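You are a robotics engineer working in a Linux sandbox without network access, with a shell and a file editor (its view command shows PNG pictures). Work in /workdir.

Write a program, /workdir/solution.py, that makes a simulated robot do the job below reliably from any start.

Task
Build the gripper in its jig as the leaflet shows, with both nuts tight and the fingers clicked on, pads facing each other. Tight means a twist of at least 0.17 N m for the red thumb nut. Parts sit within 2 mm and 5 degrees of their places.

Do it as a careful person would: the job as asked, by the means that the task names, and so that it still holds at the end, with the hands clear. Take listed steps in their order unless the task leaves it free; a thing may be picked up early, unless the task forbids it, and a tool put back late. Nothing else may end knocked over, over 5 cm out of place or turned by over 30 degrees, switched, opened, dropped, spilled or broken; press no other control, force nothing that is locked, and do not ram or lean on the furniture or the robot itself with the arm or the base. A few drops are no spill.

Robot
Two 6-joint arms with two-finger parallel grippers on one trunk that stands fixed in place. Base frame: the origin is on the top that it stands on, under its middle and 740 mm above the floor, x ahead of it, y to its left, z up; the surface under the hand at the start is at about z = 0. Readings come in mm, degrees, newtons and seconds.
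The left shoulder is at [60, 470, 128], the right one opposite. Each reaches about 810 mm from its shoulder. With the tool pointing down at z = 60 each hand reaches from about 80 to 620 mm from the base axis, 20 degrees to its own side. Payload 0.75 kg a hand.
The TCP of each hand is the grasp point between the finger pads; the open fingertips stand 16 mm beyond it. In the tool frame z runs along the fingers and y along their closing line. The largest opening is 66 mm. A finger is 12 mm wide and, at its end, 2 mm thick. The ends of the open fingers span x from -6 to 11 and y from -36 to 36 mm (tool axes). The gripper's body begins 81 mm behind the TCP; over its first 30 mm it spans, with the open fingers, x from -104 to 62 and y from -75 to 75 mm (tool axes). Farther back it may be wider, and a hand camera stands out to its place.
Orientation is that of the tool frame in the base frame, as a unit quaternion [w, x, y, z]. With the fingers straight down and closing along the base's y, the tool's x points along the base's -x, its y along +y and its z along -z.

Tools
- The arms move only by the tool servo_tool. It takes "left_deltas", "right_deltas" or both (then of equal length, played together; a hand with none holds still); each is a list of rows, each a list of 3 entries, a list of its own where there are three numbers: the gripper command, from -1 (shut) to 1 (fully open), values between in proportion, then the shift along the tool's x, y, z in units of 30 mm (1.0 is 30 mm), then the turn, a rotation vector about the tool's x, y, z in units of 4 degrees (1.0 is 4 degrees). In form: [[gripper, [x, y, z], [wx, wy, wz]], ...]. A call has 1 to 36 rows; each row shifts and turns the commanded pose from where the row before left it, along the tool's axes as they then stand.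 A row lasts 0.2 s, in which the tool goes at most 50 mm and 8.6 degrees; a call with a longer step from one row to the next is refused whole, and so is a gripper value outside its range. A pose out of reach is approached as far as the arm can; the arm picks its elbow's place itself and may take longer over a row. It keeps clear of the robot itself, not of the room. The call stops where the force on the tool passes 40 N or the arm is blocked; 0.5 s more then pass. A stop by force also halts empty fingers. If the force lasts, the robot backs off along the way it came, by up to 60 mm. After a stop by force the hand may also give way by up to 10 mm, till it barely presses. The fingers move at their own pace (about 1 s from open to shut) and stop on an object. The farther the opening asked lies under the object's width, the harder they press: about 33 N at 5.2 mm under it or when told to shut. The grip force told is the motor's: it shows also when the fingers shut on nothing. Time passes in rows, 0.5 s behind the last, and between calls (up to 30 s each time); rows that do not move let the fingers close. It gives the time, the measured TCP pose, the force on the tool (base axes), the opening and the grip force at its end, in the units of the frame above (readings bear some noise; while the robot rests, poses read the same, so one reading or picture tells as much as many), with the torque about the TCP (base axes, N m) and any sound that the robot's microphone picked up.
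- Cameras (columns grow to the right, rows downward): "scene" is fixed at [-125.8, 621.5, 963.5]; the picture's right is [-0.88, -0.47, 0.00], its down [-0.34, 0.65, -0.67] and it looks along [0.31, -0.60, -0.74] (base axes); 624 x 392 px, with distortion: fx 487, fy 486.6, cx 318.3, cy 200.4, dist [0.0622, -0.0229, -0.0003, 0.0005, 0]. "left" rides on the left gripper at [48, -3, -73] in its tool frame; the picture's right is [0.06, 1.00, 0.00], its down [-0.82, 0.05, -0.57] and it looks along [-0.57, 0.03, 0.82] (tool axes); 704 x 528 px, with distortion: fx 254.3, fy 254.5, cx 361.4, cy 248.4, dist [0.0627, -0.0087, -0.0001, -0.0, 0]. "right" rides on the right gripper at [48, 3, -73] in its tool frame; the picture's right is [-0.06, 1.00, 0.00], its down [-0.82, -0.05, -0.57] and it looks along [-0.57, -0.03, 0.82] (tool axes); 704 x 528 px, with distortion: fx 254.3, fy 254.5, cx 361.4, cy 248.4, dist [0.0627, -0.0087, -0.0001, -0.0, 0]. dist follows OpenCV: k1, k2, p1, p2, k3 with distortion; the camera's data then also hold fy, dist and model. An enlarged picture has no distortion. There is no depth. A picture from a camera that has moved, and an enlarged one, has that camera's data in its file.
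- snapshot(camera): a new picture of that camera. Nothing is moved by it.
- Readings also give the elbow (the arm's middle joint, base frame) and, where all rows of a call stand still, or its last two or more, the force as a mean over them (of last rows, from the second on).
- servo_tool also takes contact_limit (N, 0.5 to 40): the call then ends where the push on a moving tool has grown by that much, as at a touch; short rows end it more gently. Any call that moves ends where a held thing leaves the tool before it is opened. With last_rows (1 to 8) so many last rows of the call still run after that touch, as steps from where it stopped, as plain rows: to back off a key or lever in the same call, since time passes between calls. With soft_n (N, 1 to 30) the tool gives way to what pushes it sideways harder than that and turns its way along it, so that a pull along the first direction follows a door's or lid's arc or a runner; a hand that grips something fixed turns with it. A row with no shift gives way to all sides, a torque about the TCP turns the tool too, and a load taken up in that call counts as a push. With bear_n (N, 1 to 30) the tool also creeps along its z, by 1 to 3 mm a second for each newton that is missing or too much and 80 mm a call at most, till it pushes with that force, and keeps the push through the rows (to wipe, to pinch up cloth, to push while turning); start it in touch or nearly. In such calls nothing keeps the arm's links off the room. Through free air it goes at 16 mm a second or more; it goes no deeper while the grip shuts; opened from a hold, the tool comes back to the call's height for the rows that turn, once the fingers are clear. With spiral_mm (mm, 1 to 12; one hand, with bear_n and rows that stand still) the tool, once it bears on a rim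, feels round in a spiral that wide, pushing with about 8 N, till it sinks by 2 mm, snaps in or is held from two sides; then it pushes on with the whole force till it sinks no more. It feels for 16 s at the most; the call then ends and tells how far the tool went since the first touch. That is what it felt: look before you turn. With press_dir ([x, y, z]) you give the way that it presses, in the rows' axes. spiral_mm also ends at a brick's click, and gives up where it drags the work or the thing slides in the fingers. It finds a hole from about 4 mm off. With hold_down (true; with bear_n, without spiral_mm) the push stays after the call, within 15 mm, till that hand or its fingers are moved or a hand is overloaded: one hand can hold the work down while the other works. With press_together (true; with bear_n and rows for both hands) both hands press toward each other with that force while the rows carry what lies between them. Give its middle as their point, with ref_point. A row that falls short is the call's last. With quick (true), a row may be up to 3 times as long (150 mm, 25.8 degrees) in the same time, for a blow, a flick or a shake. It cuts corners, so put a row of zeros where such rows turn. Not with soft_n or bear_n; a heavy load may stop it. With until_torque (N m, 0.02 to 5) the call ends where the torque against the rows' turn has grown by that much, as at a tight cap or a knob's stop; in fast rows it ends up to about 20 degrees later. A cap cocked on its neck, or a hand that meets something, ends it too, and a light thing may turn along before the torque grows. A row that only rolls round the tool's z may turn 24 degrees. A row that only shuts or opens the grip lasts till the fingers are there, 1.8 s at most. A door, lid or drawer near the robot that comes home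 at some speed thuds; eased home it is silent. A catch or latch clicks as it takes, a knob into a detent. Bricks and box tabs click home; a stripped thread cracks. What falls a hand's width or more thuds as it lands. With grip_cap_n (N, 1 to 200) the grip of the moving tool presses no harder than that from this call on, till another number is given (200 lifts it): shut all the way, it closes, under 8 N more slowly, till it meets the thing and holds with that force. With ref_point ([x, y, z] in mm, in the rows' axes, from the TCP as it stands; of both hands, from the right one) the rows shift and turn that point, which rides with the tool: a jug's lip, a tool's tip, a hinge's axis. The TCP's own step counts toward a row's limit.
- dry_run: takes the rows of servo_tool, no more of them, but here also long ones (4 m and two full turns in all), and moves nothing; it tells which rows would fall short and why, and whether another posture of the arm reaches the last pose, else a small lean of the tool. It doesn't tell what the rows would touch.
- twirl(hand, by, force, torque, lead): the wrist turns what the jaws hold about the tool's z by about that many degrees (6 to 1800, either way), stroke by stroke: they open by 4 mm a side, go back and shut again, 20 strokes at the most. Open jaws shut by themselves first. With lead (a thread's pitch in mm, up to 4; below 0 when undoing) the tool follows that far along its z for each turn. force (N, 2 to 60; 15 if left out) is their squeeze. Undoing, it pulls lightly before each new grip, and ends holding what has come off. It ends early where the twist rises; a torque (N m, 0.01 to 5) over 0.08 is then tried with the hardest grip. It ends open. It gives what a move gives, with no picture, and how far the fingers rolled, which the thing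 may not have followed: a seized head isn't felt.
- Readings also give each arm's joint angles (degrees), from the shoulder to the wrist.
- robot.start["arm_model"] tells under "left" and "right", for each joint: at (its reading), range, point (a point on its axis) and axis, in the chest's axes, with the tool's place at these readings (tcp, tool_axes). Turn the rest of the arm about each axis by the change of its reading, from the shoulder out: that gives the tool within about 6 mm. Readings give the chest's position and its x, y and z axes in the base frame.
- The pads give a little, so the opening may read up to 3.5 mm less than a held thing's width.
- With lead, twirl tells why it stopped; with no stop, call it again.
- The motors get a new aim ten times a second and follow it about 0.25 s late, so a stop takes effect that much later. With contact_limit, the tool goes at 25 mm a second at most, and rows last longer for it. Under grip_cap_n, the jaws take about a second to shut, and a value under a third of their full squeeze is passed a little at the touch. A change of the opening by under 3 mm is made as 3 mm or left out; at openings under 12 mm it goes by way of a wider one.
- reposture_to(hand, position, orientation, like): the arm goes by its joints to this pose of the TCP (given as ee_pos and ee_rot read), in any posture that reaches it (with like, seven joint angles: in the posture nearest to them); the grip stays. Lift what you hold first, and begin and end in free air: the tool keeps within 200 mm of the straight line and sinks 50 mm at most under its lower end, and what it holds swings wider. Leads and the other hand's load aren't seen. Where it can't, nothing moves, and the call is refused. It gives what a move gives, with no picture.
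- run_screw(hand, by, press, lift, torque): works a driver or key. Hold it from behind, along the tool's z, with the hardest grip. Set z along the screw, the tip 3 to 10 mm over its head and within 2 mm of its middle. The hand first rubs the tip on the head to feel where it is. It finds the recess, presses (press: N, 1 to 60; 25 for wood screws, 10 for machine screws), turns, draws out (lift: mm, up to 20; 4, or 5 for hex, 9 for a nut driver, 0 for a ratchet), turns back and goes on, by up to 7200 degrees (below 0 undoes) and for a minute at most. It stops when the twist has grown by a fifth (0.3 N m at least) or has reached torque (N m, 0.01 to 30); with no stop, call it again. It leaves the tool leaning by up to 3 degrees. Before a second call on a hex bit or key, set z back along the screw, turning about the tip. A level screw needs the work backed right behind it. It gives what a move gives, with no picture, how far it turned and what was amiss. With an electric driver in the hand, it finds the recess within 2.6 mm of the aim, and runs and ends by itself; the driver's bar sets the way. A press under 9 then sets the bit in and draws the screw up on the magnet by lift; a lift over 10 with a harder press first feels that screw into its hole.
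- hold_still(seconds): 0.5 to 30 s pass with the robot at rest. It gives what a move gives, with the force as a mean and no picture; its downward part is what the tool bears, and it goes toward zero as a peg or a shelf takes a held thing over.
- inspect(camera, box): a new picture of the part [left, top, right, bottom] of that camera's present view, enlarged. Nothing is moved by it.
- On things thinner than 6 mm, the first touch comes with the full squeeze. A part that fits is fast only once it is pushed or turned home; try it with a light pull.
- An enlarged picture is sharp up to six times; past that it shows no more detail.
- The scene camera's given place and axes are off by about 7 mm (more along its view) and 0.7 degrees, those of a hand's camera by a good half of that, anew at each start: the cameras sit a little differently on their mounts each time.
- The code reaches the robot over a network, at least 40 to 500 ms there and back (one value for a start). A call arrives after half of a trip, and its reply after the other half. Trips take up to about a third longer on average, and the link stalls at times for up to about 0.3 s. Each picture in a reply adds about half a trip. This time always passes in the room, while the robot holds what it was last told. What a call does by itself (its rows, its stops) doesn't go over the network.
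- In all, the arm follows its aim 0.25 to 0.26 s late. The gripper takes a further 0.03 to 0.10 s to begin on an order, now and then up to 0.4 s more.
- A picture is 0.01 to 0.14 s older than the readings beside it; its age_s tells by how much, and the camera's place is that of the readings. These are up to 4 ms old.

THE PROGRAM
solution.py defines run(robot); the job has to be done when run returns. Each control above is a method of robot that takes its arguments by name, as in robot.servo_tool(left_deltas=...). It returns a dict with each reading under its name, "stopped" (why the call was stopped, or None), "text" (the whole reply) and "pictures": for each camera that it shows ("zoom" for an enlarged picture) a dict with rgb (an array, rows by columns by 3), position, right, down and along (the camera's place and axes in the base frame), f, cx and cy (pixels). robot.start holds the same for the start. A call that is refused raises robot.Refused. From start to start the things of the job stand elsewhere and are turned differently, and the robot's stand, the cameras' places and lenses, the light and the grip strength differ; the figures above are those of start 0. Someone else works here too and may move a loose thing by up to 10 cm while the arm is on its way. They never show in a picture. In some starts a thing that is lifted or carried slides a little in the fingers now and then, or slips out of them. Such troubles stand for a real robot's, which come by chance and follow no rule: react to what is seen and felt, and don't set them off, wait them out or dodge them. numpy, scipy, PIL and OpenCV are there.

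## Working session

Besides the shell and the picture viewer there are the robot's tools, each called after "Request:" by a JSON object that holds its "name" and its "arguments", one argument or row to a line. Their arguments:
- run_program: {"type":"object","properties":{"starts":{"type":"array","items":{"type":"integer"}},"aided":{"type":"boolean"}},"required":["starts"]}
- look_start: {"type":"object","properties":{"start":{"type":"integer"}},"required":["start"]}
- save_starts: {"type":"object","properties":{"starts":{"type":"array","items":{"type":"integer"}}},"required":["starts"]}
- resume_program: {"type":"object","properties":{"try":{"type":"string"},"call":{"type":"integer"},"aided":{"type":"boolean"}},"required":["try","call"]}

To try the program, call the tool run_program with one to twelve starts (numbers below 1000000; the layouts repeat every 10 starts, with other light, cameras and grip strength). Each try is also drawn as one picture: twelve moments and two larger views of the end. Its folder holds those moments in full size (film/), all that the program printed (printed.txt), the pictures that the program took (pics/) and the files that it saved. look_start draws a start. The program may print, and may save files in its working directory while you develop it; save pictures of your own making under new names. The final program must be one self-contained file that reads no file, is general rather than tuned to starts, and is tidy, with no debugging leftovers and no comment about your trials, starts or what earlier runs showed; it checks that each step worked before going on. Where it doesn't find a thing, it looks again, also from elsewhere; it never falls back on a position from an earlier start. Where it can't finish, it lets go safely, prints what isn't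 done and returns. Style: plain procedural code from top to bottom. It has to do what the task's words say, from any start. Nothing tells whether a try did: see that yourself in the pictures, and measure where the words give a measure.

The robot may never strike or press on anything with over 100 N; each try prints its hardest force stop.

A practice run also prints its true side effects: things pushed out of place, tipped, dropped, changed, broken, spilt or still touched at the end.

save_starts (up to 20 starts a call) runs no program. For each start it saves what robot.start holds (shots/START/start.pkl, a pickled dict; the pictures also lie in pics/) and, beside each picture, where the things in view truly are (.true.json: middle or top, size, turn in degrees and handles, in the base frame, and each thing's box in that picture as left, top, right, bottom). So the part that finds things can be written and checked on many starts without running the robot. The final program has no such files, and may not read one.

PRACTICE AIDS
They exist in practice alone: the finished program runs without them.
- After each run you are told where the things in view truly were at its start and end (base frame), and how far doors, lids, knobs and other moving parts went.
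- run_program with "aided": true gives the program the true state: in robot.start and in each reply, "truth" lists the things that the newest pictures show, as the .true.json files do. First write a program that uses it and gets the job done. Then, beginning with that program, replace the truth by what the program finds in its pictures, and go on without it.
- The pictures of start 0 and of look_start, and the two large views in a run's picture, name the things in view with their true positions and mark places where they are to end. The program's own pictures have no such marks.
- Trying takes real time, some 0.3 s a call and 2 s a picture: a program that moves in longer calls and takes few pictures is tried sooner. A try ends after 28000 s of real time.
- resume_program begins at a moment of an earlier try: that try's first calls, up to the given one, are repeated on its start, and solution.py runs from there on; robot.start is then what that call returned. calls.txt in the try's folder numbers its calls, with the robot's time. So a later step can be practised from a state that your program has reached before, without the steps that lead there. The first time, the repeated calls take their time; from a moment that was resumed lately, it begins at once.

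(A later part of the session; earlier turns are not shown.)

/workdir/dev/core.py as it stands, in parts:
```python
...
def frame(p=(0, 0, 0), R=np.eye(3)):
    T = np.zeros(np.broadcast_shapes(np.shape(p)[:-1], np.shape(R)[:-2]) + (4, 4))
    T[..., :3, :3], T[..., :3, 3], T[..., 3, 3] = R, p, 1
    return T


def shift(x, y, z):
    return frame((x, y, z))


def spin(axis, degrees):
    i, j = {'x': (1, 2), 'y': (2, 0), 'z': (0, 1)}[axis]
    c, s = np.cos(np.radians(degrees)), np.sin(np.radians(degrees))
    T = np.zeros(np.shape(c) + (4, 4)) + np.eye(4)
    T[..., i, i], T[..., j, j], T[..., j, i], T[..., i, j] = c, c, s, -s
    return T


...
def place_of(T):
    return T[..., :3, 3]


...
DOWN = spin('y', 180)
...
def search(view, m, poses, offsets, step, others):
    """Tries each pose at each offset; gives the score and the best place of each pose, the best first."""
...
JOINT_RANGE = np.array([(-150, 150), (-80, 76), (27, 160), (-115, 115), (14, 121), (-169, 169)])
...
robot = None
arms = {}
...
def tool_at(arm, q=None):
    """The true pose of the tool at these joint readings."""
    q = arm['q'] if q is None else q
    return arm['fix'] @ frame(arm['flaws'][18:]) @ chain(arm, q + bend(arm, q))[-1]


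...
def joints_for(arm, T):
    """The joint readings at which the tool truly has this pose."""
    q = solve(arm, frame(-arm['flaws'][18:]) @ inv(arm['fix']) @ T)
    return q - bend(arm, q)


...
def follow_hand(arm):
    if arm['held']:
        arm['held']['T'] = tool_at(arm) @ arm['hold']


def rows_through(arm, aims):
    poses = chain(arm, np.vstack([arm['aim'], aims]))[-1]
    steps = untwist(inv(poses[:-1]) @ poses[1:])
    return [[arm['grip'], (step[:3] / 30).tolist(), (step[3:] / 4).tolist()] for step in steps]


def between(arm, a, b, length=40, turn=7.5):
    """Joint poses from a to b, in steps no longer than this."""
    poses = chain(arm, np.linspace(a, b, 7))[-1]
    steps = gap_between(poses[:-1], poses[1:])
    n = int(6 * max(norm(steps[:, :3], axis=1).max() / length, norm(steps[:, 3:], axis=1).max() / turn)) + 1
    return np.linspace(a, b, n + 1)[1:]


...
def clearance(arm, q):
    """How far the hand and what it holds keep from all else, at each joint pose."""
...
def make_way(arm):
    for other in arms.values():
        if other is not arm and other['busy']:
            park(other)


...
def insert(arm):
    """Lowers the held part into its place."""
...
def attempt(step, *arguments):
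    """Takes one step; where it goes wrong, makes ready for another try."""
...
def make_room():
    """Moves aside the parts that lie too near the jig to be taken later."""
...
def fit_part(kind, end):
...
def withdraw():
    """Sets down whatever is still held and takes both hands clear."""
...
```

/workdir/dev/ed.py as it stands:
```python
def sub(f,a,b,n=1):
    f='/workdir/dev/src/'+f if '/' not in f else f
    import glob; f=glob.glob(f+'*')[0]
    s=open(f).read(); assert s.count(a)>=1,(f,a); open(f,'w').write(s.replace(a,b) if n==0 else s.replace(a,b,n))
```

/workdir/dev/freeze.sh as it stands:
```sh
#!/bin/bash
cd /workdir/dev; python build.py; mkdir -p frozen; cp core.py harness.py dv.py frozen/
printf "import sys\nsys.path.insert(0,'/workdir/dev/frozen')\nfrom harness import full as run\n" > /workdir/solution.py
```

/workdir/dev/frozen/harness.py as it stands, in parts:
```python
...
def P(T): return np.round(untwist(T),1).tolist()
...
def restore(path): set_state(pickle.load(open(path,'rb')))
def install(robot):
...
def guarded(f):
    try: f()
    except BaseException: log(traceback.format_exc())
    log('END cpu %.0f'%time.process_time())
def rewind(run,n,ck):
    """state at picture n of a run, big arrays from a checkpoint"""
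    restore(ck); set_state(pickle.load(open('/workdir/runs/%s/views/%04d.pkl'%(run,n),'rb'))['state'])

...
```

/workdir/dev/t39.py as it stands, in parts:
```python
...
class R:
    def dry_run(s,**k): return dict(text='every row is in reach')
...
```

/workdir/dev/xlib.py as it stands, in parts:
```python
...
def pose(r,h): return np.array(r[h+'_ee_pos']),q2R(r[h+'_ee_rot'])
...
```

```bash
cd /workdir/dev; cat rehearse.py | head -60; cat > t52.py <<'E'
from harness import *
restore('/workdir/runs/041_start87/ck_survey.pkl')
arm=arms['right']; print('q',arm['q'],'tool',P(tool_at(arm)),arm['busy'],arms['left']['busy'])
T=shift(250, 390 * arm['side'], 240) @ spin('z', -25 * arm['side']) @ DOWN
print('goal',joints_for(arm,T))
def via(pose, height, radius):
    out = place_of(pose)[:2] - arm['shoulder'][:2]
    spot = arm['shoulder'][:2] + out * min(1, radius / norm(out))
    return joints_for(arm, frame([*spot, height], pose[:3, :3])).clip(*(JOINT_RANGE + [2, -2]).T)
here, top = tool_at(arm), max(tool_at(arm)[2, 3], T[2, 3])
routes = [[]] + [[via(here, top + up, 999), via(T, top + up, 999)] for up in (0, 40, 80, 130)]
routes += [[via(here, height, 999), via(here, height, near), via(T, height, near), via(T, height, 999)] for height in (top + 20, max(top + 60, 200)) for near in (400, 300, 220)]
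for r in routes:
    corners=[arm['q'],*r,joints_for(arm,T)]
    path = np.vstack([corners[:1]] + [between(arm, a, b, 12, 5) for a, b in zip(corners, corners[1:])])
    room=clearance(arm,path); i=room.argmin(); print(len(r),len(path),room[0].round(1),room.min().round(1),i,P(tool_at(arm,path[i])),path[i])
E
OPENBLAS_NUM_THREADS=1 python t52.py;  awk '$1>=175' ../runs/041_start87/out.txt | grep -m5 'plan -> .* right' | cut -c1-200
```

```text
"""offline: plans the whole job on the surveyed layouts"""
from harness import *
core.robot_allows=lambda arm,path:room_for(arm,path,66,FIXED[:1])[0].min()>-99
def lean(T): return np.degrees(np.arccos(-T[2,2].clip(-1,1)))
LOG=[]
def fake(part,leg):
    arm,grip,part['T'],target,last=leg
    r=[min(x.min() for x in room_for(arm,joints_for(arm,raised(T@grip['tool'],np.arange(0,60,6.))),opening(grip['width']),obstacles(part))[:1]) for T in (part['T'],target)]
    LOG.append('%s%s %s w%.0f x%.0f c%.0f lean%.0f/%.0f room%.0f/%.0f'%(part['kind'],'' if last else '>',arm['hand'][0],grip['width'],(grip['tool']@shift(PAD,0,TIP))[0,3],grip['cost'],lean(part['T']@grip['tool']),lean(target@grip['tool']),*r))
    part['T']=target; part['fitted']=bool(last)
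core.carry_out=fake
def att(step,*a): step(*a)
core.attempt=att
def rehearse(steps=STEPS):
    LOG.clear()
    try:
        core.make_room(); LOG.append('|')
        for k,e in steps: core.fit_part(k,e)
    except Trouble as e: LOG.append('FAIL %s'%e)
    return '; '.join(LOG)
if __name__=='__main__':
    for run in sys.argv[1:]:
        t=time.time(); restore('/workdir/runs/%s/ck_survey.pkl'%run); print(run,P(world['jig'])[:2],rehearse(),'%.0fs'%(time.time()-t),flush=True)
q [117.15  23.23  82.8  -18.83  80.08 -68.43] tool [-59.0, -94.3, 140.1, -174.9, -15.2, -30.8] True False
goal [ 22.77 -17.58 103.89   0.47  93.13  -2.07]
0 54 24.9 2.4 5 [-0.2, -96.7, 154.9, -176.3, 9.4, -28.2] [108.25  19.38  84.79 -17.01  81.31 -62.17]
2 63 24.9 3.7 10 [-46.7, -94.2, 241.1, -175.5, -10.4, -30.2] [115.34  20.26  67.3  -18.41  97.41 -73.1 ]
2 69 24.9 2.5 10 [-60.2, -89.9, 257.0, -174.8, -15.2, -31.2] [117.15  22.2   61.75 -19.27 100.93 -75.78]
2 76 24.9 -4.1 12 [-61.8, -83.8, 276.7, -174.5, -15.3, -31.7] [117.15  24.17  55.26 -20.08 105.14 -77.53]
2 90 24.9 -21.3 19 [-66.1, -63.7, 331.6, -171.2, -18.4, -32.0] [117.15  31.1   34.12 -23.47 115.29 -85.42]
4 68 24.9 4.4 15 [-22.5, -95.3, 263.0, -176.2, -0.7, -29.1] [111.71  19.12  64.46 -17.89 100.97 -71.57]
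4 63 24.9 5.1 10 [-59.5, -92.4, 249.2, -174.9, -15.2, -30.9] [117.15  21.51  64.16 -19.    99.3  -75.15]
4 64 24.9 5.1 10 [-59.5, -92.4, 249.2, -174.9, -15.2, -30.9] [117.15  21.51  64.16 -19.    99.3  -75.15]
4 75 24.9 -0.6 11 [-61.0, -87.2, 266.6, -174.7, -15.3, -31.4] [117.15  23.06  58.75 -19.62 102.93 -76.58]
4 70 24.9 -0.6 11 [-61.0, -87.2, 266.6, -174.7, -15.3, -31.4] [117.15  23.06  58.75 -19.62 102.93 -76.58]
4 72 24.9 -0.6 11 [-61.0, -87.2, 266.6, -174.7, -15.3, -31.4] [117.15  23.06  58.75 -19.62 102.93 -76.58]
204 392s  plan -> motor right grip [-7.8, 0.0, 21.3, 176.1, 0.0, 37.4] w 35.0 c 0.9 lean 24/24 last True to [73.9, -0.8, 19.0, 0.0, 0.0, 179.8] cpu 10
293 586s  plan -> pinion right grip [0.0, 0.0, 12.1, 180.0, 0.0, 0.0] w 13.4 c 1.7 lean 0/0 last True to [73.9, -0.8, 56.7, -0.0, -0.0, -120.2] cpu 7
336 640s  plan -> rack right grip [20.0, 1.5, 12.5, 0.0, 180.0, 0.0] w 7.0 c 1.3 lean 0/0 last False to [172.6, -200.2, 0.0, 0.0, 0.0, 150.0] cpu 15
364 714s  plan -> rack right grip [19.8, 1.5, 15.0, -0.0, -168.0, -0.0] w 7.0 c 1.8 lean 12/12 last True to [58.9, -0.8, 56.7, 0.0, 0.0, 89.8] 
402 772s  plan -> rack right grip [20.0, 1.5, 15.0, 180.0, 0.0, 0.0] w 7.0 c 1.9 lean 0/0 last True to [88.9, -0.9, 56.7, -0.0, -0.0, -90.2] 
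```

View /workdir/runs/041_start87/film.png

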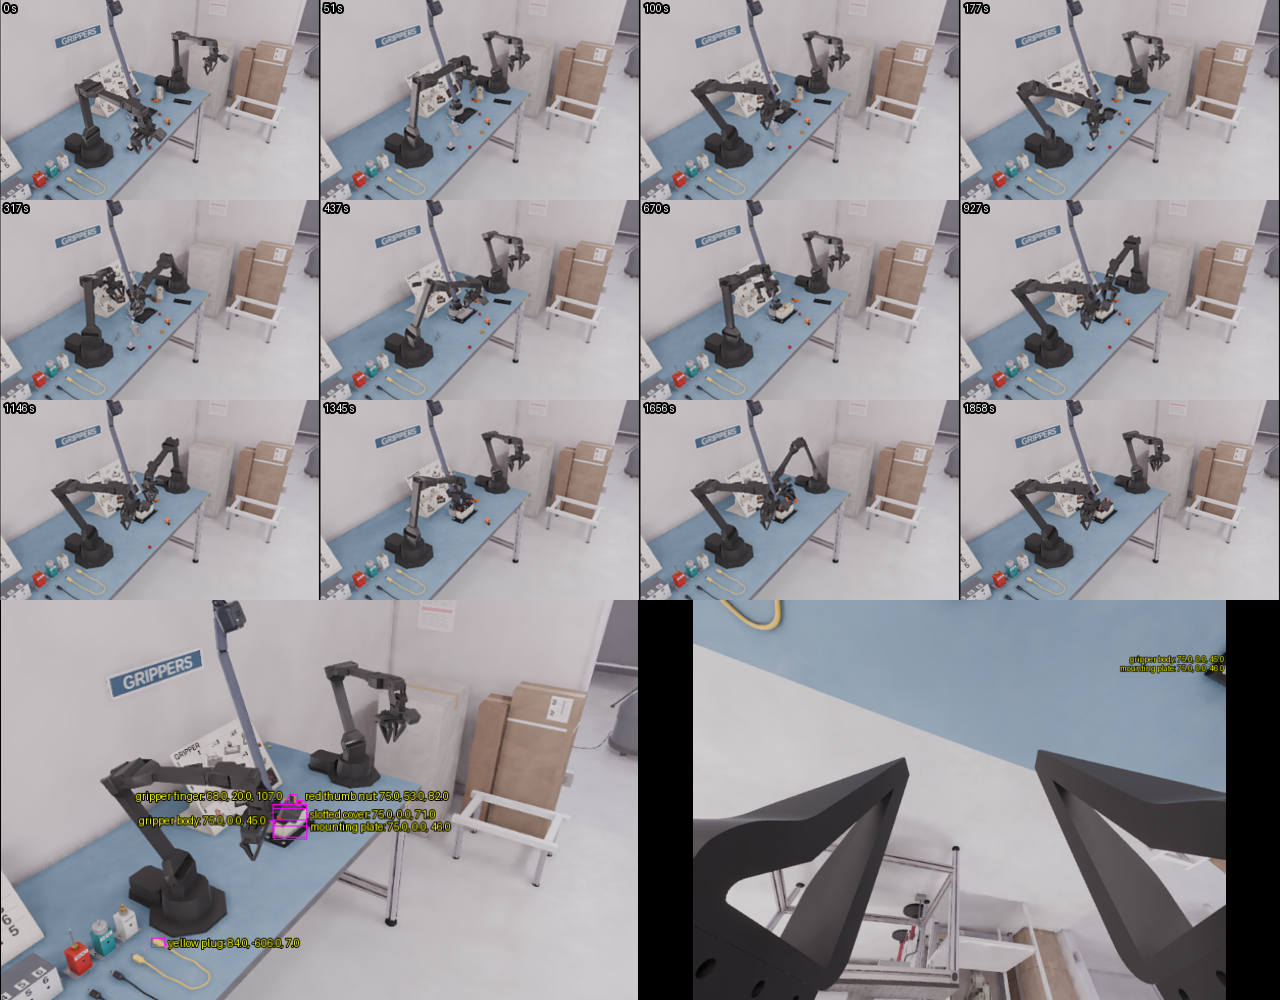

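```bash
cd /workdir/dev; rm -rf src_ctx9; cp -r src src_ctx9; python - <<'E'
from ed import sub
sub('g_', '''def robot_allows(arm, path):
    """Whether the robot would follow this path; three rows lead up to its start."""
    make_way(arm)
    picks = np.unique(np.linspace(0, len(path) - 1, 30).round().astype(int))
    aims = np.vstack([np.linspace(arm['aim'], path[0], 5)[1:-1], path[picks]])
    try:
        text = robot.dry_run(**{arm['hand'] + '_deltas': rows_through(arm, aims)})['text']
    except robot.Refused:
        return False
    short = re.search(r'would fall short: row [\\d, ]*?(\\d+) \\(', text)
    return 'every row is in reach' in text or bool(short) and int(short[1]) <= 3
''', '''def drawn_in(arm, pose, height, radius):
    """The joint angles that hold the tool as at this pose, but at this height and within this radius."""
    out = place_of(pose)[:2] - arm['shoulder'][:2]
    spot = arm['shoulder'][:2] + out * min(1, radius / norm(out))
    return joints_for(arm, frame([*spot, height], pose[:3, :3])).clip(*(JOINT_RANGE + [2, -2]).T)


def short_rows(arm, aims):
    """The numbers of the rows that would fall short on the way through these joint poses."""
    try:
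        text = robot.dry_run(**{arm['hand'] + '_deltas': rows_through(arm, aims)})['text']
    except robot.Refused:
        text = ''
    if rows := re.search(r'would fall short: row (\\d+(, \\d+)*)', text):
        return [int(row) for row in rows[1].split(',')]
    return [] if 'every row is in reach' in text else [len(aims)]


def robot_allows(arm, path):
    """Whether the robot would follow this path. Three rows lead up to its start, directly or else drawn in."""
    make_way(arm)
    picks = path[np.unique(np.linspace(0, len(path) - 1, 30).round().astype(int))]
    short = short_rows(arm, np.vstack([np.linspace(arm['aim'], path[0], 5)[1:-1], picks]))
    if short and short[0] <= 3 < short[-1]:
        ends = [drawn_in(arm, tool_at(arm, q), 180, 280) for q in (arm['q'], path[0])]
        short = short_rows(arm, np.vstack([np.linspace(*ends, 3), picks]))
    return max(short, default=0) <= 3
''')
sub('g_', '''    follow_hand(arm)

    def via(pose, height, radius):
        out = place_of(pose)[:2] - arm['shoulder'][:2]
        spot = arm['shoulder'][:2] + out * min(1, radius / norm(out))
        return joints_for(arm, frame([*spot, height], pose[:3, :3])).clip(*(JOINT_RANGE + [2, -2]).T)

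    here, top = tool_at(arm), max(tool_at(arm)[2, 3], T[2, 3])
''', '''    follow_hand(arm)
    via, here, top = functools.partial(drawn_in, arm), tool_at(arm), max(tool_at(arm)[2, 3], T[2, 3])
''')
sub('g_', '''               for height in (top + 20, max(top + 60, 200)) for near in (400, 300, 220)]
''', '''               for height in (top + 20, max(top + 60, 200)) for near in (400, 300, 220)]
    routes += [[via(pose, max(pose[2, 3], 140), near) for pose in (here, T)] for near in (300, 220)]
''')
E
./freeze.sh; awk 'length>120' core.py; grep -h -o 'would fall short: row [^(]*(' ../runs/04*/out.txt ../runs/038*/out.txt | sed 's/[0-9]\+/N/g; s/\(N, \)\+/N, /g' | sort | uniq -c; grep -h 'dry:' ../runs/04*/out.txt ../runs/038*/out.txt | grep -v 'would fall short' | cut -c1-200| head; grep CHECKPOINT ../runs/041_start83/out.txt
cat > /workdir/solution.py <<'E'
import sys; sys.path.insert(0,'/workdir/dev/frozen')
from harness import *
def main():
    restore('/workdir/runs/041_start87/ck_survey.pkl'); core.make_room(); core.fit_part('plate',0); core.withdraw()
def run(robot): install(robot); guarded(main)
E
```

```text
     28 would fall short: row N (
    201 would fall short: row N, N (
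81 192s CHECKPOINT survey 81
117 277s CHECKPOINT plate0 117
162 362s CHECKPOINT motor0 162
210 445s CHECKPOINT body0 210
245 511s CHECKPOINT pinion0 245
284 575s CHECKPOINT rack0 284
331 654s CHECKPOINT rack1 331
377 745s CHECKPOINT cover0 377
562 1068s CHECKPOINT nut0 562
702 1318s CHECKPOINT nut1 702
805 1499s CHECKPOINT finger0 805
885 1637s CHECKPOINT finger1 885
```

Request:
{"name": "resume_program", "arguments": {
  "try": "041_start87",
  "call": 86,
  "aided": true
}}

```text
start 87: the program ran to its end; ended at 332 s after 47 calls; force stops 0; side effects: none; picture: runs/042_start87/film.png
truly, at the start (base frame, mm): mounting plate middle [119.0, -169.0, 36.0], turned -37.0 degrees; gripper motor middle [205.0, -328.0, 28.0], turned -102.0 degrees; gripper body middle [8.0, 296.0, 22.0], turned 123.0 degrees; slotted cover middle [206.0, 296.0, 4.0], turned 16.0 degrees; toothed rack middle [-5.0, -88.0, 16.0], turned 141.0 degrees; toothed rack middle [74.0, -292.0, 16.0], turned -73.0 degrees; red thumb nut middle [155.0, 59.0, 7.0], turned 36.0 degrees; gripper finger middle [253.0, 13.0, 6.0], turned -33.0 degrees; red thumb nut middle [289.0, -262.0, 7.0], turned -37.0 degrees; gripper finger middle [23.0, 193.0, 6.0], turned 179.0 degrees; yellow plug middle [84.0, -606.0, 7.0], turned 90.0 degrees
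truly, at the end (base frame, mm): mounting plate middle [75.0, 0.0, 46.0], turned -90.0 degrees; gripper motor middle [205.0, -328.0, 28.0], turned -102.0 degrees; gripper body middle [8.0, 296.0, 22.0], turned 123.0 degrees; brass pinion middle [273.0, -102.0, 10.0], turned 156.0 degrees; slotted cover middle [206.0, 296.0, 4.0], turned 16.0 degrees; toothed rack middle [74.0, -292.0, 16.0], turned -73.0 degrees; red thumb nut middle [155.0, 59.0, 7.0], turned 36.0 degrees; gripper finger middle [253.0, 13.0, 6.0], turned -33.0 degrees; red thumb nut middle [289.0, -262.0, 7.0], turned -37.0 degrees; gripper finger middle [23.0, 193.0, 6.0], turned 179.0 degrees; yellow plug middle [84.0, -606.0, 7.0], turned 90.0 degrees
```

```bash
cd /workdir; cut -c1-170 runs/042_start87/out.txt | head -40
cat > /workdir/solution.py <<'E'
import sys; sys.path.insert(0,'/workdir/dev/frozen')
from harness import *
def main():
    restore('/workdir/runs/041_start85/ck_rack0.pkl'); core.fit_part('rack',1); core.fit_part('cover',0); core.withdraw()
def run(robot): install(robot); guarded(main)
E
```

```text
86 0s  plan -> nut left grip [-2.0, 0.0, 2.4, 0.0, 168.0, 0.0] w 22.0 c 1.7 lean 12/12 last False to [84.0, 208.0, 0.0, 0.0, 0.0, 30.0] cpu 7
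86 0s hemmed_in -> nut False cpu 7
87 0s      dry: right hand would fall short: row 2, 3, 4, 5, 6, 7 (row 2: the arm would meet the robot's body; short by 11.0 mm and 7.0 degrees; no clear posture reaches 
88 0s  plan -> rack right grip [20.0, 1.5, 12.5, 180.0, 0.0, 0.0] w 7.0 c 1.3 lean 0/0 last False to [219.8, -63.4, 0.0, -0.0, -0.0, -90.0] cpu 4
88 0s hemmed_in -> rack False cpu 4
89 0s      dry: right hand would fall short: row 1, 2, 3, 4, 5, 6, 7 (row 1: the arm would meet the robot's body; short by 26.0 mm and 32.0 degrees; another posture of th
90 0s  plan -> plate right grip [-53.0, 1.2, 44.1, -121.0, -121.0, -12.7] w 5.8 c 12.3 lean 12/12 last True to [73.9, -0.8, 10.0, 0.0, 0.0, 89.8] cpu 12
90 0s  pick 
96 270s   measure -> q 0.86 d [-0.3, 0.4, 0.4, 0.0, -0.3, -0.0] est-truth [-1.8 -1.1  0.4] yaw -37.0 tilt 0 
101 279s   measure -> q 0.87 d [0.4, 0.1, -0.2, -0.0, 0.1, 0.0] est-truth [-1.3 -1.   0.2] yaw -37.0 tilt 0 
102 281s   settle 1 [-0.3, 0.1, -0.65, 0.25, 0.07, 0.34]
106 287s   see_hold -> 2.44 q 0.83 d [0.7, -0.3, -1.1, -0.5, -0.9, -0.2] gap 5.2 est-truth [-1.9 -1.   0.1] yaw -37.0 tilt 1 
106 287s  insert 
109 292s   see_hold -> 0.70 q 0.82 d [-0.2, -0.2, 0.3, -0.2, 0.1, -0.1] gap 5.2 est-truth [-1.3 -0.4  0.5] yaw -90.0 tilt 1 
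110 292s   anchor -> q 0.90 fix [-0.1, -0.1, -0.1, -0.0, 0.0, 0.0] 
118 308s   settle 7 [0.09, 1.07, 4.14, -0.46, 0.46, 0.44]
119 308s   see_hold -> 0.16 q 0.85 d [0.0, -0.1, -0.0, -0.1, -0.0, -0.0] gap 5.2 est-truth [-1.5 -0.6  0.5] yaw -90.0 tilt 1 
120 311s   press: short by [-0.6, 0.2, 1.5] F [-2.0, -8.0, 3.0] rel [-0.92, 0.59, 12.34, 0.66, 1.5, 0.27]
121 313s   press: short by [-0.4, -0.6, 5.0] F [2.0, 6.0, 5.0] rel [-0.54, 1.14, 11.14, 0.11, -0.17, 0.68]
126 320s  anchor -> q 0.94 fix [0.1, -0.0, -0.1, 0.2, -0.0, 0.0] 
127 320s  misfit -> plate q 0.88 off [-0.2, -0.3, 0.4, -0.1, 0.1, 0.0] est-truth [-0.8 -0.9  0.4] yaw -90.0 tilt 0 
127 320s CHECKPOINT plate0 127
127 320s recover 
131 330s recover 
133 332s END cpu 30
```

Request:
{"name": "resume_program", "arguments": {
  "try": "041_start85",
  "call": 284,
  "aided": true
}}

```text
start 85: the program ran to its end; ended at 823 s after 129 calls; force stops 0; side effects: none; picture: runs/043_start85/film.png
truly, at the start (base frame, mm): mounting plate middle [20.0, -154.0, 36.0], turned 26.0 degrees; gripper motor middle [172.0, -80.0, 28.0], turned 7.0 degrees; gripper body middle [160.0, 97.0, 22.0], turned -77.0 degrees; brass pinion middle [266.0, -214.0, 10.0], turned -84.0 degrees; slotted cover middle [11.0, 205.0, 4.0], turned -123.0 degrees; toothed rack middle [218.0, -146.0, 16.0], turned 156.0 degrees; toothed rack middle [170.0, -217.0, 16.0], turned -153.0 degrees; red thumb nut middle [145.0, -136.0, 7.0], turned -176.0 degrees; gripper finger middle [261.0, 275.0, 6.0], turned -164.0 degrees; red thumb nut middle [265.0, 162.0, 7.0], turned -179.0 degrees; gripper finger middle [241.0, -3.0, 6.0], turned -109.0 degrees
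truly, at the end (base frame, mm): mounting plate middle [75.0, 0.0, 46.0], turned -90.0 degrees; gripper motor middle [75.0, 0.0, 47.0], turned -90.0 degrees; gripper body middle [75.0, 1.0, 45.0], turned -90.0 degrees; brass pinion middle [75.0, 0.0, 67.0], turned 24.0 degrees; slotted cover middle [75.0, 0.0, 72.0], turned -90.0 degrees; toothed rack middle [59.0, 2.0, 73.0], turned -91.0 degrees; toothed rack middle [90.0, -2.0, 73.0], turned 90.0 degrees; red thumb nut middle [145.0, -136.0, 7.0], turned -176.0 degrees; gripper finger middle [261.0, 275.0, 6.0], turned -164.0 degrees; red thumb nut middle [265.0, 162.0, 7.0], turned -179.0 degrees; gripper finger middle [241.0, -3.0, 6.0], turned -109.0 degrees; yellow plug middle [84.0, -606.0, 7.0], turned 90.0 degrees
```

```bash
cd /workdir; cut -c1-190 runs/043_start85/out.txt | head -90
```

```text
285 0s  plan -> rack right grip [20.0, 1.5, 15.0, 180.0, 0.0, 0.0] w 7.0 c 1.9 lean 0/0 last True to [94.2, -0.2, 56.7, 0.0, 0.0, -89.7] cpu 3
288 575s  anchor -> q 0.73 fix [-0.6, -0.2, -0.5, -0.0, -0.3, 0.1] 
289 575s   note_slide -> end 0 by -0.3 now 0.6 est-truth [ 4.1 -1.2 -0.3] yaw -91.0 tilt 0 
289 575s  pick 
292 584s   measure -> q 0.91 d [0.0, -0.4, -1.0, 0.1, 0.1, -1.4] est-truth [ 5.3  0.3 -1. ] yaw -153.0 tilt 0 
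297 592s   measure -> q 0.92 d [-0.2, -0.0, 0.3, 0.0, -0.0, -0.0] est-truth [ 5.1  0.2 -0.8] yaw -153.0 tilt 0 
300 598s   settle 3 [-0.02, -0.02, -0.08, -1.07, 0.31, 0.29]
304 603s   see_hold -> 1.17 q 0.90 d [-0.3, 0.3, 0.8, 0.0, -0.5, -0.0] gap 6.0 est-truth [ 5.1  0.2 -0. ] yaw -153.0 tilt 0 
304 603s  insert 
309 612s   see_hold -> 0.20 q 0.86 d [-0.1, 0.0, -0.1, 0.1, 0.3, 0.0] gap 5.8 est-truth [ 3.8 -0.6  0.2] yaw 90.0 tilt 1 
310 612s   anchor -> q 0.68 fix [-0.3, 0.2, -0.6, 0.1, -0.0, 0.1] 
318 630s   settle 7 [0.52, 0.34, 4.11, -0.32, 0.34, 0.01]
319 630s   see_hold -> 0.19 q 0.88 d [-0.2, -0.0, 0.0, -0.1, 0.4, 0.0] gap 5.8 est-truth [ 3.8 -0.2 -0.6] yaw 90.0 tilt 1 
320 632s   press: short by [0.3, 0.7, 5.0] F [-2.0, -5.0, 5.0] rel [-0.58, -15.45, 67.27, -1.34, 1.19, -179.94]
321 638s    press: short by [0.8, 1.0, 3.3] F [-1.0, -4.0, 4.0] rel [0.09, -15.76, 66.65, 1.47, -1.33, 179.88]
321 638s   stir -> 2 F [-1.0, -4.0, 4.0] rel [0.09, -15.76, 66.65, 1.47, -1.33, 179.88] 
322 638s   see_hold -> 0.78 q 0.87 d [-0.1, 0.6, -0.0, 1.0, 0.1, 0.1] gap 5.8 est-truth [ 3.7 -0.4 -1.5] yaw 90.0 tilt 1 
323 646s    press: short by [1.0, 1.1, 4.0] F [0.0, -5.0, 4.0] rel [0.22, -16.0, 66.52, -0.24, 1.41, -179.97]
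323 646s   stir -> 3 F [0.0, -5.0, 4.0] rel [0.22, -16.0, 66.52, -0.24, 1.41, -179.97] 
324 646s   see_hold -> 0.16 q 0.86 d [0.0, 0.1, 0.0, 0.2, -0.1, 0.0] gap 5.8 est-truth [ 3.7 -0.6 -1.4] yaw 90.0 tilt 1 
325 653s    press: short by [1.0, 0.6, 3.8] F [1.0, -1.0, 7.0] rel [-0.33, -16.06, 66.45, 0.17, -1.28, 179.86]
325 653s   stir -> 4 F [1.0, -1.0, 7.0] rel [-0.33, -16.06, 66.45, 0.17, -1.28, 179.86] 
326 653s   see_hold -> 0.24 q 0.87 d [-0.0, 0.2, -0.0, 0.3, -0.0, 0.0] gap 5.8 est-truth [ 3.8  0.2 -0.7] yaw 89.0 tilt 0 
335 668s   settle 7 [1.04, 0.75, 4.45, 0.06, 0.3, -0.09]
336 668s   see_hold -> 0.33 q 0.88 d [0.0, -0.2, 0.2, -0.1, 0.1, -0.0] gap 5.8 est-truth [ 3.6  0.  -1.1] yaw 90.0 tilt 0 
337 671s   press: short by [0.1, 0.0, 4.5] F [-0.0, -5.0, 4.0] rel [-0.06, -16.17, 66.65, 0.93, -0.44, 179.97]
338 677s    press: short by [0.8, 0.5, 3.5] F [1.0, -1.0, 8.0] rel [-0.49, -15.89, 66.15, 1.31, -0.33, 179.65]
338 677s   stir -> 2 F [1.0, -1.0, 8.0] rel [-0.49, -15.89, 66.15, 1.31, -0.33, 179.65] 
339 677s   see_hold -> 0.84 q 0.87 d [-0.0, 0.4, 0.3, 1.0, 0.0, -0.0] gap 5.8 est-truth [ 3.5  0.2 -0.5] yaw 89.0 tilt 0 
340 684s    press: short by [0.6, 0.5, 3.8] F [1.0, 2.0, 9.0] rel [-0.4, -15.62, 66.37, 0.0, -0.11, 179.98]
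340 684s   stir -> 3 F [1.0, 2.0, 9.0] rel [-0.4, -15.62, 66.37, 0.0, -0.11, 179.98] 
341 684s   see_hold -> 0.18 q 0.87 d [-0.0, 0.1, -0.0, 0.2, -0.0, 0.1] gap 5.8 est-truth [ 4.1 -0.2 -0.8] yaw 90.0 tilt 0 
342 692s    press: short by [0.1, 0.6, 4.1] F [1.0, -6.0, 5.0] rel [-0.28, -15.15, 66.43, 0.28, -0.15, -179.96]
342 692s   stir -> 4 F [1.0, -6.0, 5.0] rel [-0.28, -15.15, 66.43, 0.28, -0.15, -179.96] 
343 692s   see_hold -> 0.07 q 0.87 d [0.0, -0.0, -0.0, -0.1, -0.0, -0.0] gap 5.8 est-truth [ 3.7 -0.3 -0.7] yaw 90.0 tilt 1 
351 705s   settle 6 [-0.14, 0.52, 3.41, 0.08, -0.14, 0.03]
352 705s   see_hold -> 0.20 q 0.86 d [0.0, -0.1, 0.2, 0.0, 0.1, -0.1] gap 5.8 est-truth [ 3.6  0.1 -1.4] yaw 90.0 tilt 0 
353 707s   press: short by [-0.3, -0.6, 4.7] F [-0.0, -4.0, 5.0] rel [-1.58, -14.82, 66.89, 1.0, -0.06, 179.97]
354 714s    press: short by [-1.0, 1.0, 1.4] F [2.0, -0.0, 1.0] rel [-0.03, -14.0, 64.33, -0.87, -0.06, -179.87]
354 714s   stir -> 2 F [2.0, -0.0, 1.0] rel [-0.03, -14.0, 64.33, -0.87, -0.06, -179.87] 
355 714s   see_hold -> 1.10 q 0.92 d [0.1, -0.5, 0.9, 0.1, 0.0, -0.2] gap 5.8 est-truth [ 3.7 -0.4  0.2] yaw 90.0 tilt 0 
356 721s    press: short by [-0.6, -0.3, 0.3] F [1.0, -2.0, 1.0] rel [-1.45, -14.27, 61.46, 1.51, -0.21, 179.77]
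356 721s   stir -> 3 F [1.0, -2.0, 1.0] rel [-1.45, -14.27, 61.46, 1.51, -0.21, 179.77] 
357 721s   see_hold -> 0.18 q 0.91 d [-0.0, -0.1, 0.1, -0.0, 0.1, -0.0] gap 5.8 est-truth [ 3.6 -1.1  0.5] yaw 90.0 tilt 1 
358 723s   press: short by [-0.3, -1.2, 2.6] F [-0.0, 11.0, 3.0] rel [-1.72, -14.74, 57.11, -0.23, -0.02, 179.88]
363 730s  anchor -> q 0.70 fix [-0.2, -0.2, -0.7, 0.2, -0.1, 0.1] 
364 730s  misfit -> rack q 0.92 off [0.6, -0.0, -0.7, -0.1, 0.6, -0.1] est-truth [ 4.4 -0.2 -1. ] yaw 90.0 tilt 0 
364 730s  note_slide -> end 1 by 0.6 now 1.2 est-truth [ 4.4 -0.1 -0.3] yaw 90.0 tilt 0 
367 736s  anchor -> q 0.67 fix [-0.5, -0.4, -0.6, -0.4, -0.1, 0.3] 
368 736s   note_slide -> end 0 by -0.4 now 0.3 est-truth [ 5.1 -1.5 -0.3] yaw -91.0 tilt 0 
369 736s   note_slide -> end 1 by 0.5 now 1.7 est-truth [ 4.4 -0.5 -0.3] yaw 90.0 tilt 0 
369 736s CHECKPOINT rack1 369
372 750s  plan -> cover left grip [0.0, 0.0, 1.4, 0.0, 180.0, 0.0] w 48.0 c 1.3 lean 0/0 last True to [79.2, -0.3, 67.0, 0.0, 0.0, -89.7] cpu 4
372 750s  pick 
375 755s   measure -> q 0.80 d [0.6, 0.1, 0.2, -0.4, 0.7, -0.0] est-truth [ 2.6 -1.4 -0.1] yaw -123.0 tilt 0 
380 764s   measure -> q 0.86 d [-0.3, -0.5, -0.1, 0.3, -0.0, -0.1] est-truth [ 2.4 -1.9 -0.2] yaw -123.0 tilt 0 
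381 767s   settle 1 [0.3, -0.27, 0.32, 0.92, -0.24, 0.24]
385 773s   see_hold -> 0.95 q 0.90 d [-0.1, 0.1, 0.8, -0.2, -0.1, -0.1] gap 47.3 est-truth [ 2.9 -1.2  0.3] yaw -123.0 tilt 0 
385 773s  insert 
390 782s   see_hold -> 0.22 q 0.89 d [0.0, 0.0, -0.1, -0.1, -0.0, -0.0] gap 47.3 est-truth [ 4.9 -1.1 -0.8] yaw -90.0 tilt 1 
391 782s   anchor -> q 0.80 fix [-0.2, 0.4, -0.3, 0.0, -0.0, 0.3] 
397 794s   settle 5 [-0.2, -0.41, 4.52, 0.31, 0.29, 0.03]
398 794s   see_hold -> 0.07 q 0.88 d [-0.0, 0.0, 0.0, 0.0, -0.1, 0.0] gap 47.3 est-truth [ 4.1 -0.9 -0.3] yaw -90.0 tilt 1 
399 797s   press: short by [-0.5, 0.0, 1.1] F [0.0, 6.0, -2.0] rel [0.17, 0.61, 84.58, 2.02, 0.29, -179.94]
400 798s   press: short by [-0.2, 0.4, -1.7] F [0.0, -15.0, -1.0] rel [0.46, 0.28, 75.86, 0.5, 0.27, -179.91]
401 800s   press: short by [-0.4, 0.6, 0.5] F [1.0, -5.0, 4.0] rel [0.56, 0.41, 69.34, 0.4, -0.14, 179.8]
406 807s  anchor -> q 0.73 fix [-0.2, 0.7, -0.1, -0.4, -0.1, 0.1] 
407 807s  misfit -> cover q 0.76 off [-0.2, 0.1, 0.1, 0.1, -0.3, -0.2] est-truth [ 4.3 -0.2 -1.1] yaw -90.0 tilt 0 
407 807s CHECKPOINT cover0 407
407 807s recover 
411 821s recover 
413 823s END cpu 40
```

```bash
cd /workdir/dev; cat > t53.py <<'E'
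import glob,re,os,collections
tot=collections.defaultdict(list)
for d in sorted(glob.glob('/workdir/runs/03[3-8]_*')+glob.glob('/workdir/runs/041_*')):
    if not os.path.exists(d+'/out.txt'): continue
    n=0; rels=[]; row=[]
    for l in open(d+'/out.txt'):
        m=re.search(r'stir -> (\S+) .* rel \[(.*)\]',l)
        if m: n+=1; rels.append([round(float(x),1) for x in m[2].split(',')[:3]])
        m=re.search(r'CHECKPOINT (\w+)',l)
        if m:
            tot[m[1]].append(n)
            if m[1].startswith('rack') and n>1: print(os.path.basename(d),m[1],n,rels)
            n=0; rels=[]
for k,v in tot.items(): print(k,v)
E
python t53.py
```

```text
034_start21 rack1 3 [[0.1, -16.7, 66.7], [1.1, -18.2, 66.8], [0.7, -15.8, 63.9]]
034_start24 rack0 3 [[-0.2, 15.3, 67.0], [-0.6, 15.4, 66.9], [1.8, 15.3, 60.0]]
034_start24 rack1 2 [[3.6, -14.9, 59.1], [-4.4, -14.7, 60.9]]
036_start40 rack0 2 [[1.2, 15.0, 67.1], [-0.7, 15.1, 61.4]]
036_start48 rack1 4 [[2.1, -16.6, 67.1], [2.5, -17.1, 66.7], [2.2, -17.9, 66.3], [0.6, -15.4, 61.8]]
038_start68 rack1 4 [[-0.6, -15.3, 66.7], [-0.9, -15.4, 66.7], [-1.2, -15.2, 66.4], [-0.1, -15.0, 60.8]]
038_start78 rack1 3 [[1.6, -15.8, 66.6], [2.0, -16.2, 66.2], [2.9, -16.3, 66.1]]
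041_start86 rack1 3 [[1.0, -15.9, 67.1], [-0.1, -16.0, 66.8], [0.1, -16.1, 66.9]]
survey [0, 0, 0, 0, 0, 0, 0, 0, 0, 0, 0, 0, 0, 0, 0, 0, 0, 0, 0, 0, 0, 0, 0, 0, 0, 0, 0, 0, 0, 0, 0, 0, 0, 0, 0, 0, 0, 0, 0, 0, 0, 0, 0, 0, 0, 0, 0, 0, 0]
plate0 [0, 0, 0, 0, 0, 0, 1, 0, 0, 0, 1, 0, 0, 0, 0, 0, 0, 0, 0, 1, 0, 0, 0, 0, 0, 0, 2, 0, 0, 0, 0, 0, 0, 1, 0, 0, 0, 1, 0, 0, 0, 0, 0, 0]
motor0 [1, 0, 0, 1, 0, 0, 0, 0, 1, 0, 0, 1, 0, 0, 0, 0, 0, 0, 0, 0, 1, 0, 1, 0, 0, 0, 1, 0, 0, 0, 0, 0, 0, 1, 0, 0, 1, 0, 0, 1, 4, 0, 1, 0]
body0 [0, 0, 0, 0, 1, 0, 0, 0, 6, 7, 1, 1, 0, 0, 1, 0, 0, 0, 0, 0, 2, 1, 0, 0, 0, 3, 0, 0, 0, 0, 3, 0, 0, 0, 1, 0, 0, 0, 1, 0, 0]
pinion0 [0, 0, 0, 0, 1, 0, 0, 0, 1, 2, 0, 0, 1, 0, 0, 0, 0, 0, 0, 0, 1, 0, 0, 0, 0, 0, 0, 0, 0, 0, 0, 0, 0, 0, 0, 0, 0, 0, 0, 0]
rack0 [0, 0, 0, 0, 0, 0, 1, 1, 0, 3, 1, 1, 0, 0, 0, 0, 0, 2, 1, 0, 0, 0, 0, 0, 0, 0, 1, 0, 0, 0, 0, 0, 0, 0, 0, 0, 0, 0, 0]
rack1 [1, 0, 1, 0, 0, 1, 0, 3, 2, 0, 0, 0, 1, 0, 0, 0, 1, 0, 1, 4, 1, 1, 0, 1, 0, 0, 0, 4, 0, 3, 0, 0, 0, 1, 1, 1, 3, 1]
cover0 [0, 0, 0, 0, 0, 0, 0, 0, 0, 0, 1, 0, 0, 0, 0, 0, 1, 0, 0, 0, 1, 0, 0, 0, 0, 0, 0, 0, 0, 1, 0, 0, 1, 0]
nut0 [1, 1, 1, 1, 1, 1, 1, 1, 1, 1, 1, 1, 1, 1, 1, 1, 1, 1, 1, 1, 1, 1, 1, 1, 1, 1, 1, 1, 1, 1, 1, 1, 1, 1]
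nut1 [1, 1, 1, 1, 1, 1, 1, 1, 1, 1, 1, 1, 1, 1, 1, 1, 1, 1, 1, 1, 1, 1, 1, 1, 1, 1, 1, 1, 1, 1, 1, 1]
finger0 [0, 1, 1, 0, 0, 1, 0, 1, 0, 1, 0, 1, 1, 0, 2, 0, 0, 0, 0, 0, 1, 0, 1, 0, 0, 0, 0, 0, 0, 0]
finger1 [1, 0, 1, 1, 1, 1, 1, 1, 0, 1, 0, 1, 0, 1, 0, 1, 0, 1, 0, 0, 1, 0, 0, 1, 0, 1, 0, 0, 1, 0]
```

```bash
cd /workdir/dev; cp ../solution.py /tmp/sol_r.py; python - <<'E'
from ed import sub
sub('j_handle', """    along = np.minimum(size, 1.2 if arm['held']['kind'] == 'rack' else radius)
""", """    along = size * (.7 if arm['held']['kind'] == 'rack' else 1)  # a rack must not reach the next tooth
""")
E
./freeze.sh; cat > /workdir/solution.py <<'E'
import sys; sys.path.insert(0,'/workdir/dev/frozen')
from harness import *
def main():
    restore('/workdir/runs/041_start85/ck_rack0.pkl'); core.fit_part('rack',1)
def run(robot): install(robot); guarded(main)
E
```

```text
(no output)
```

Request:
{"name": "resume_program", "arguments": {
  "try": "041_start85",
  "call": 284,
  "aided": true
}}

```text
start 85: the program ran to its end; ended at 657 s after 52 calls; force stops 0; side effects: none; picture: runs/044_start85/film.png
truly, at the start (base frame, mm): mounting plate middle [20.0, -154.0, 36.0], turned 26.0 degrees; gripper motor middle [172.0, -80.0, 28.0], turned 7.0 degrees; gripper body middle [160.0, 97.0, 22.0], turned -77.0 degrees; brass pinion middle [266.0, -214.0, 10.0], turned -84.0 degrees; slotted cover middle [11.0, 205.0, 4.0], turned -123.0 degrees; toothed rack middle [218.0, -146.0, 16.0], turned 156.0 degrees; toothed rack middle [170.0, -217.0, 16.0], turned -153.0 degrees; red thumb nut middle [145.0, -136.0, 7.0], turned -176.0 degrees; gripper finger middle [261.0, 275.0, 6.0], turned -164.0 degrees; red thumb nut middle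 [265.0, 162.0, 7.0], turned -179.0 degrees; gripper finger middle [241.0, -3.0, 6.0], turned -109.0 degrees
truly, at the end (base frame, mm): mounting plate middle [75.0, 0.0, 46.0], turned -90.0 degrees; gripper motor middle [75.0, 0.0, 47.0], turned -90.0 degrees; gripper body middle [75.0, 1.0, 45.0], turned -90.0 degrees; brass pinion middle [75.0, 0.0, 67.0], turned 27.0 degrees; slotted cover middle [11.0, 205.0, 4.0], turned -123.0 degrees; toothed rack middle [60.0, 2.0, 73.0], turned -91.0 degrees; toothed rack middle [90.0, 0.0, 73.0], turned 90.0 degrees; red thumb nut middle [145.0, -136.0, 7.0], turned -176.0 degrees; gripper finger middle [261.0, 275.0, 6.0], turned -164.0 degrees; red thumb nut middle [265.0, 162.0, 7.0], turned -179.0 degrees; gripper finger middle [241.0, -3.0, 6.0], turned -109.0 degrees; gripper leaflet middle [-194.0, -100.0, 133.0], turned 91.0 degrees
```

```bash
cd /workdir; cut -c1-190 runs/044_start85/out.txt | tail -n +10
```

```text
310 614s   see_hold -> 4.26 q 0.79 d [0.3, 0.1, 0.7, 0.9, 0.3, -0.2] gap 5.8 est-truth [ 4.2  0.2 -0.8] yaw 90.0 tilt 5 
313 618s   see_hold -> 0.34 q 0.90 d [-0.1, -0.2, 0.2, -0.1, 0.1, -0.0] gap 5.8 est-truth [ 3.3 -0.   0.2] yaw 90.0 tilt 1 
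314 618s   anchor -> q 0.71 fix [-0.6, -0.3, -0.5, 0.1, -0.4, 0.0] 
322 635s   settle 7 [0.77, 0.14, 4.38, -0.13, 0.0, -0.08]
323 635s   see_hold -> 0.13 q 0.89 d [-0.0, -0.1, 0.1, -0.0, 0.2, -0.0] gap 5.8 est-truth [ 4.3 -0.6 -0.5] yaw 90.0 tilt 1 
324 638s   press: short by [-1.0, 0.8, 2.1] F [0.0, 1.0, 4.0] rel [-0.88, -14.64, 64.29, 1.36, -0.9, 179.83]
325 639s   press: short by [0.1, -0.1, -0.7] F [2.0, 12.0, 1.0] rel [-0.62, -15.1, 56.63, -0.02, -0.24, 179.79]
330 646s  anchor -> q 0.72 fix [-0.6, -0.0, -0.6, 0.1, -0.3, 0.1] 
331 646s  misfit -> rack q 0.94 off [-0.2, -0.4, -0.2, -0.1, 0.7, -0.0] est-truth [ 4.  -1.4 -0.6] yaw 90.0 tilt 0 
331 646s  note_slide -> end 1 by -0.2 now 0.4 est-truth [ 4.4 -1.2 -0.3] yaw 90.0 tilt 0 
334 652s  anchor -> q 0.72 fix [-0.7, -0.2, -0.8, -0.0, -0.2, 0.0] 
335 652s   note_slide -> end 0 by 0.0 now 0.6 est-truth [ 4.1 -1.2 -0.3] yaw -91.0 tilt 0 
336 652s   note_slide -> end 1 by 0.2 now 0.6 est-truth [ 4.4 -1.4 -0.3] yaw 90.0 tilt 0 
336 652s CHECKPOINT rack1 336
336 652s END cpu 22
```

```bash
cd /workdir; cat > /workdir/solution.py <<'E'
import sys; sys.path.insert(0,'/workdir/dev/frozen')
from harness import *
def main():
    rewind('041_start85',328,'/workdir/runs/041_start85/ck_rack0.pkl')
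    part=[p for p in parts if p['kind']=='rack' and not p['fitted']][0]
    core.attempt(core.check_seat,arms['right'],part)
    if not part['fitted']: core.fit_part('rack',1)
def run(robot): install(robot); guarded(main)
E
```

```text
(no output)
```

Request:
{"name": "resume_program", "arguments": {
  "try": "041_start85",
  "call": 328,
  "aided": true
}}

```text
start 85: the program ran to its end; ended at 2547 s after 3728 calls; force stops 0; side effects: none; picture: runs/045_start85/film.png
truly, at the start (base frame, mm): mounting plate middle [20.0, -154.0, 36.0], turned 26.0 degrees; gripper motor middle [172.0, -80.0, 28.0], turned 7.0 degrees; gripper body middle [160.0, 97.0, 22.0], turned -77.0 degrees; brass pinion middle [266.0, -214.0, 10.0], turned -84.0 degrees; slotted cover middle [11.0, 205.0, 4.0], turned -123.0 degrees; toothed rack middle [218.0, -146.0, 16.0], turned 156.0 degrees; toothed rack middle [170.0, -217.0, 16.0], turned -153.0 degrees; red thumb nut middle [145.0, -136.0, 7.0], turned -176.0 degrees; gripper finger middle [261.0, 275.0, 6.0], turned -164.0 degrees; red thumb nut middle [265.0, 162.0, 7.0], turned -179.0 degrees; gripper finger middle [241.0, -3.0, 6.0], turned -109.0 degrees
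truly, at the end (base frame, mm): mounting plate middle [75.0, 0.0, 46.0], turned -90.0 degrees; gripper motor middle [75.0, 0.0, 47.0], turned -90.0 degrees; gripper body middle [75.0, 1.0, 45.0], turned -90.0 degrees; brass pinion middle [75.0, 0.0, 67.0], turned 26.0 degrees; slotted cover middle [11.0, 205.0, 4.0], turned -123.0 degrees; toothed rack middle [60.0, 2.0, 73.0], turned -91.0 degrees; toothed rack middle [211.0, -164.0, 16.0], turned 164.0 degrees; red thumb nut middle [145.0, -136.0, 7.0], turned -176.0 degrees; gripper finger middle [261.0, 275.0, 6.0], turned -164.0 degrees; red thumb nut middle [265.0, 162.0, 7.0], turned -179.0 degrees; gripper finger middle [241.0, -3.0, 6.0], turned -109.0 degrees
```

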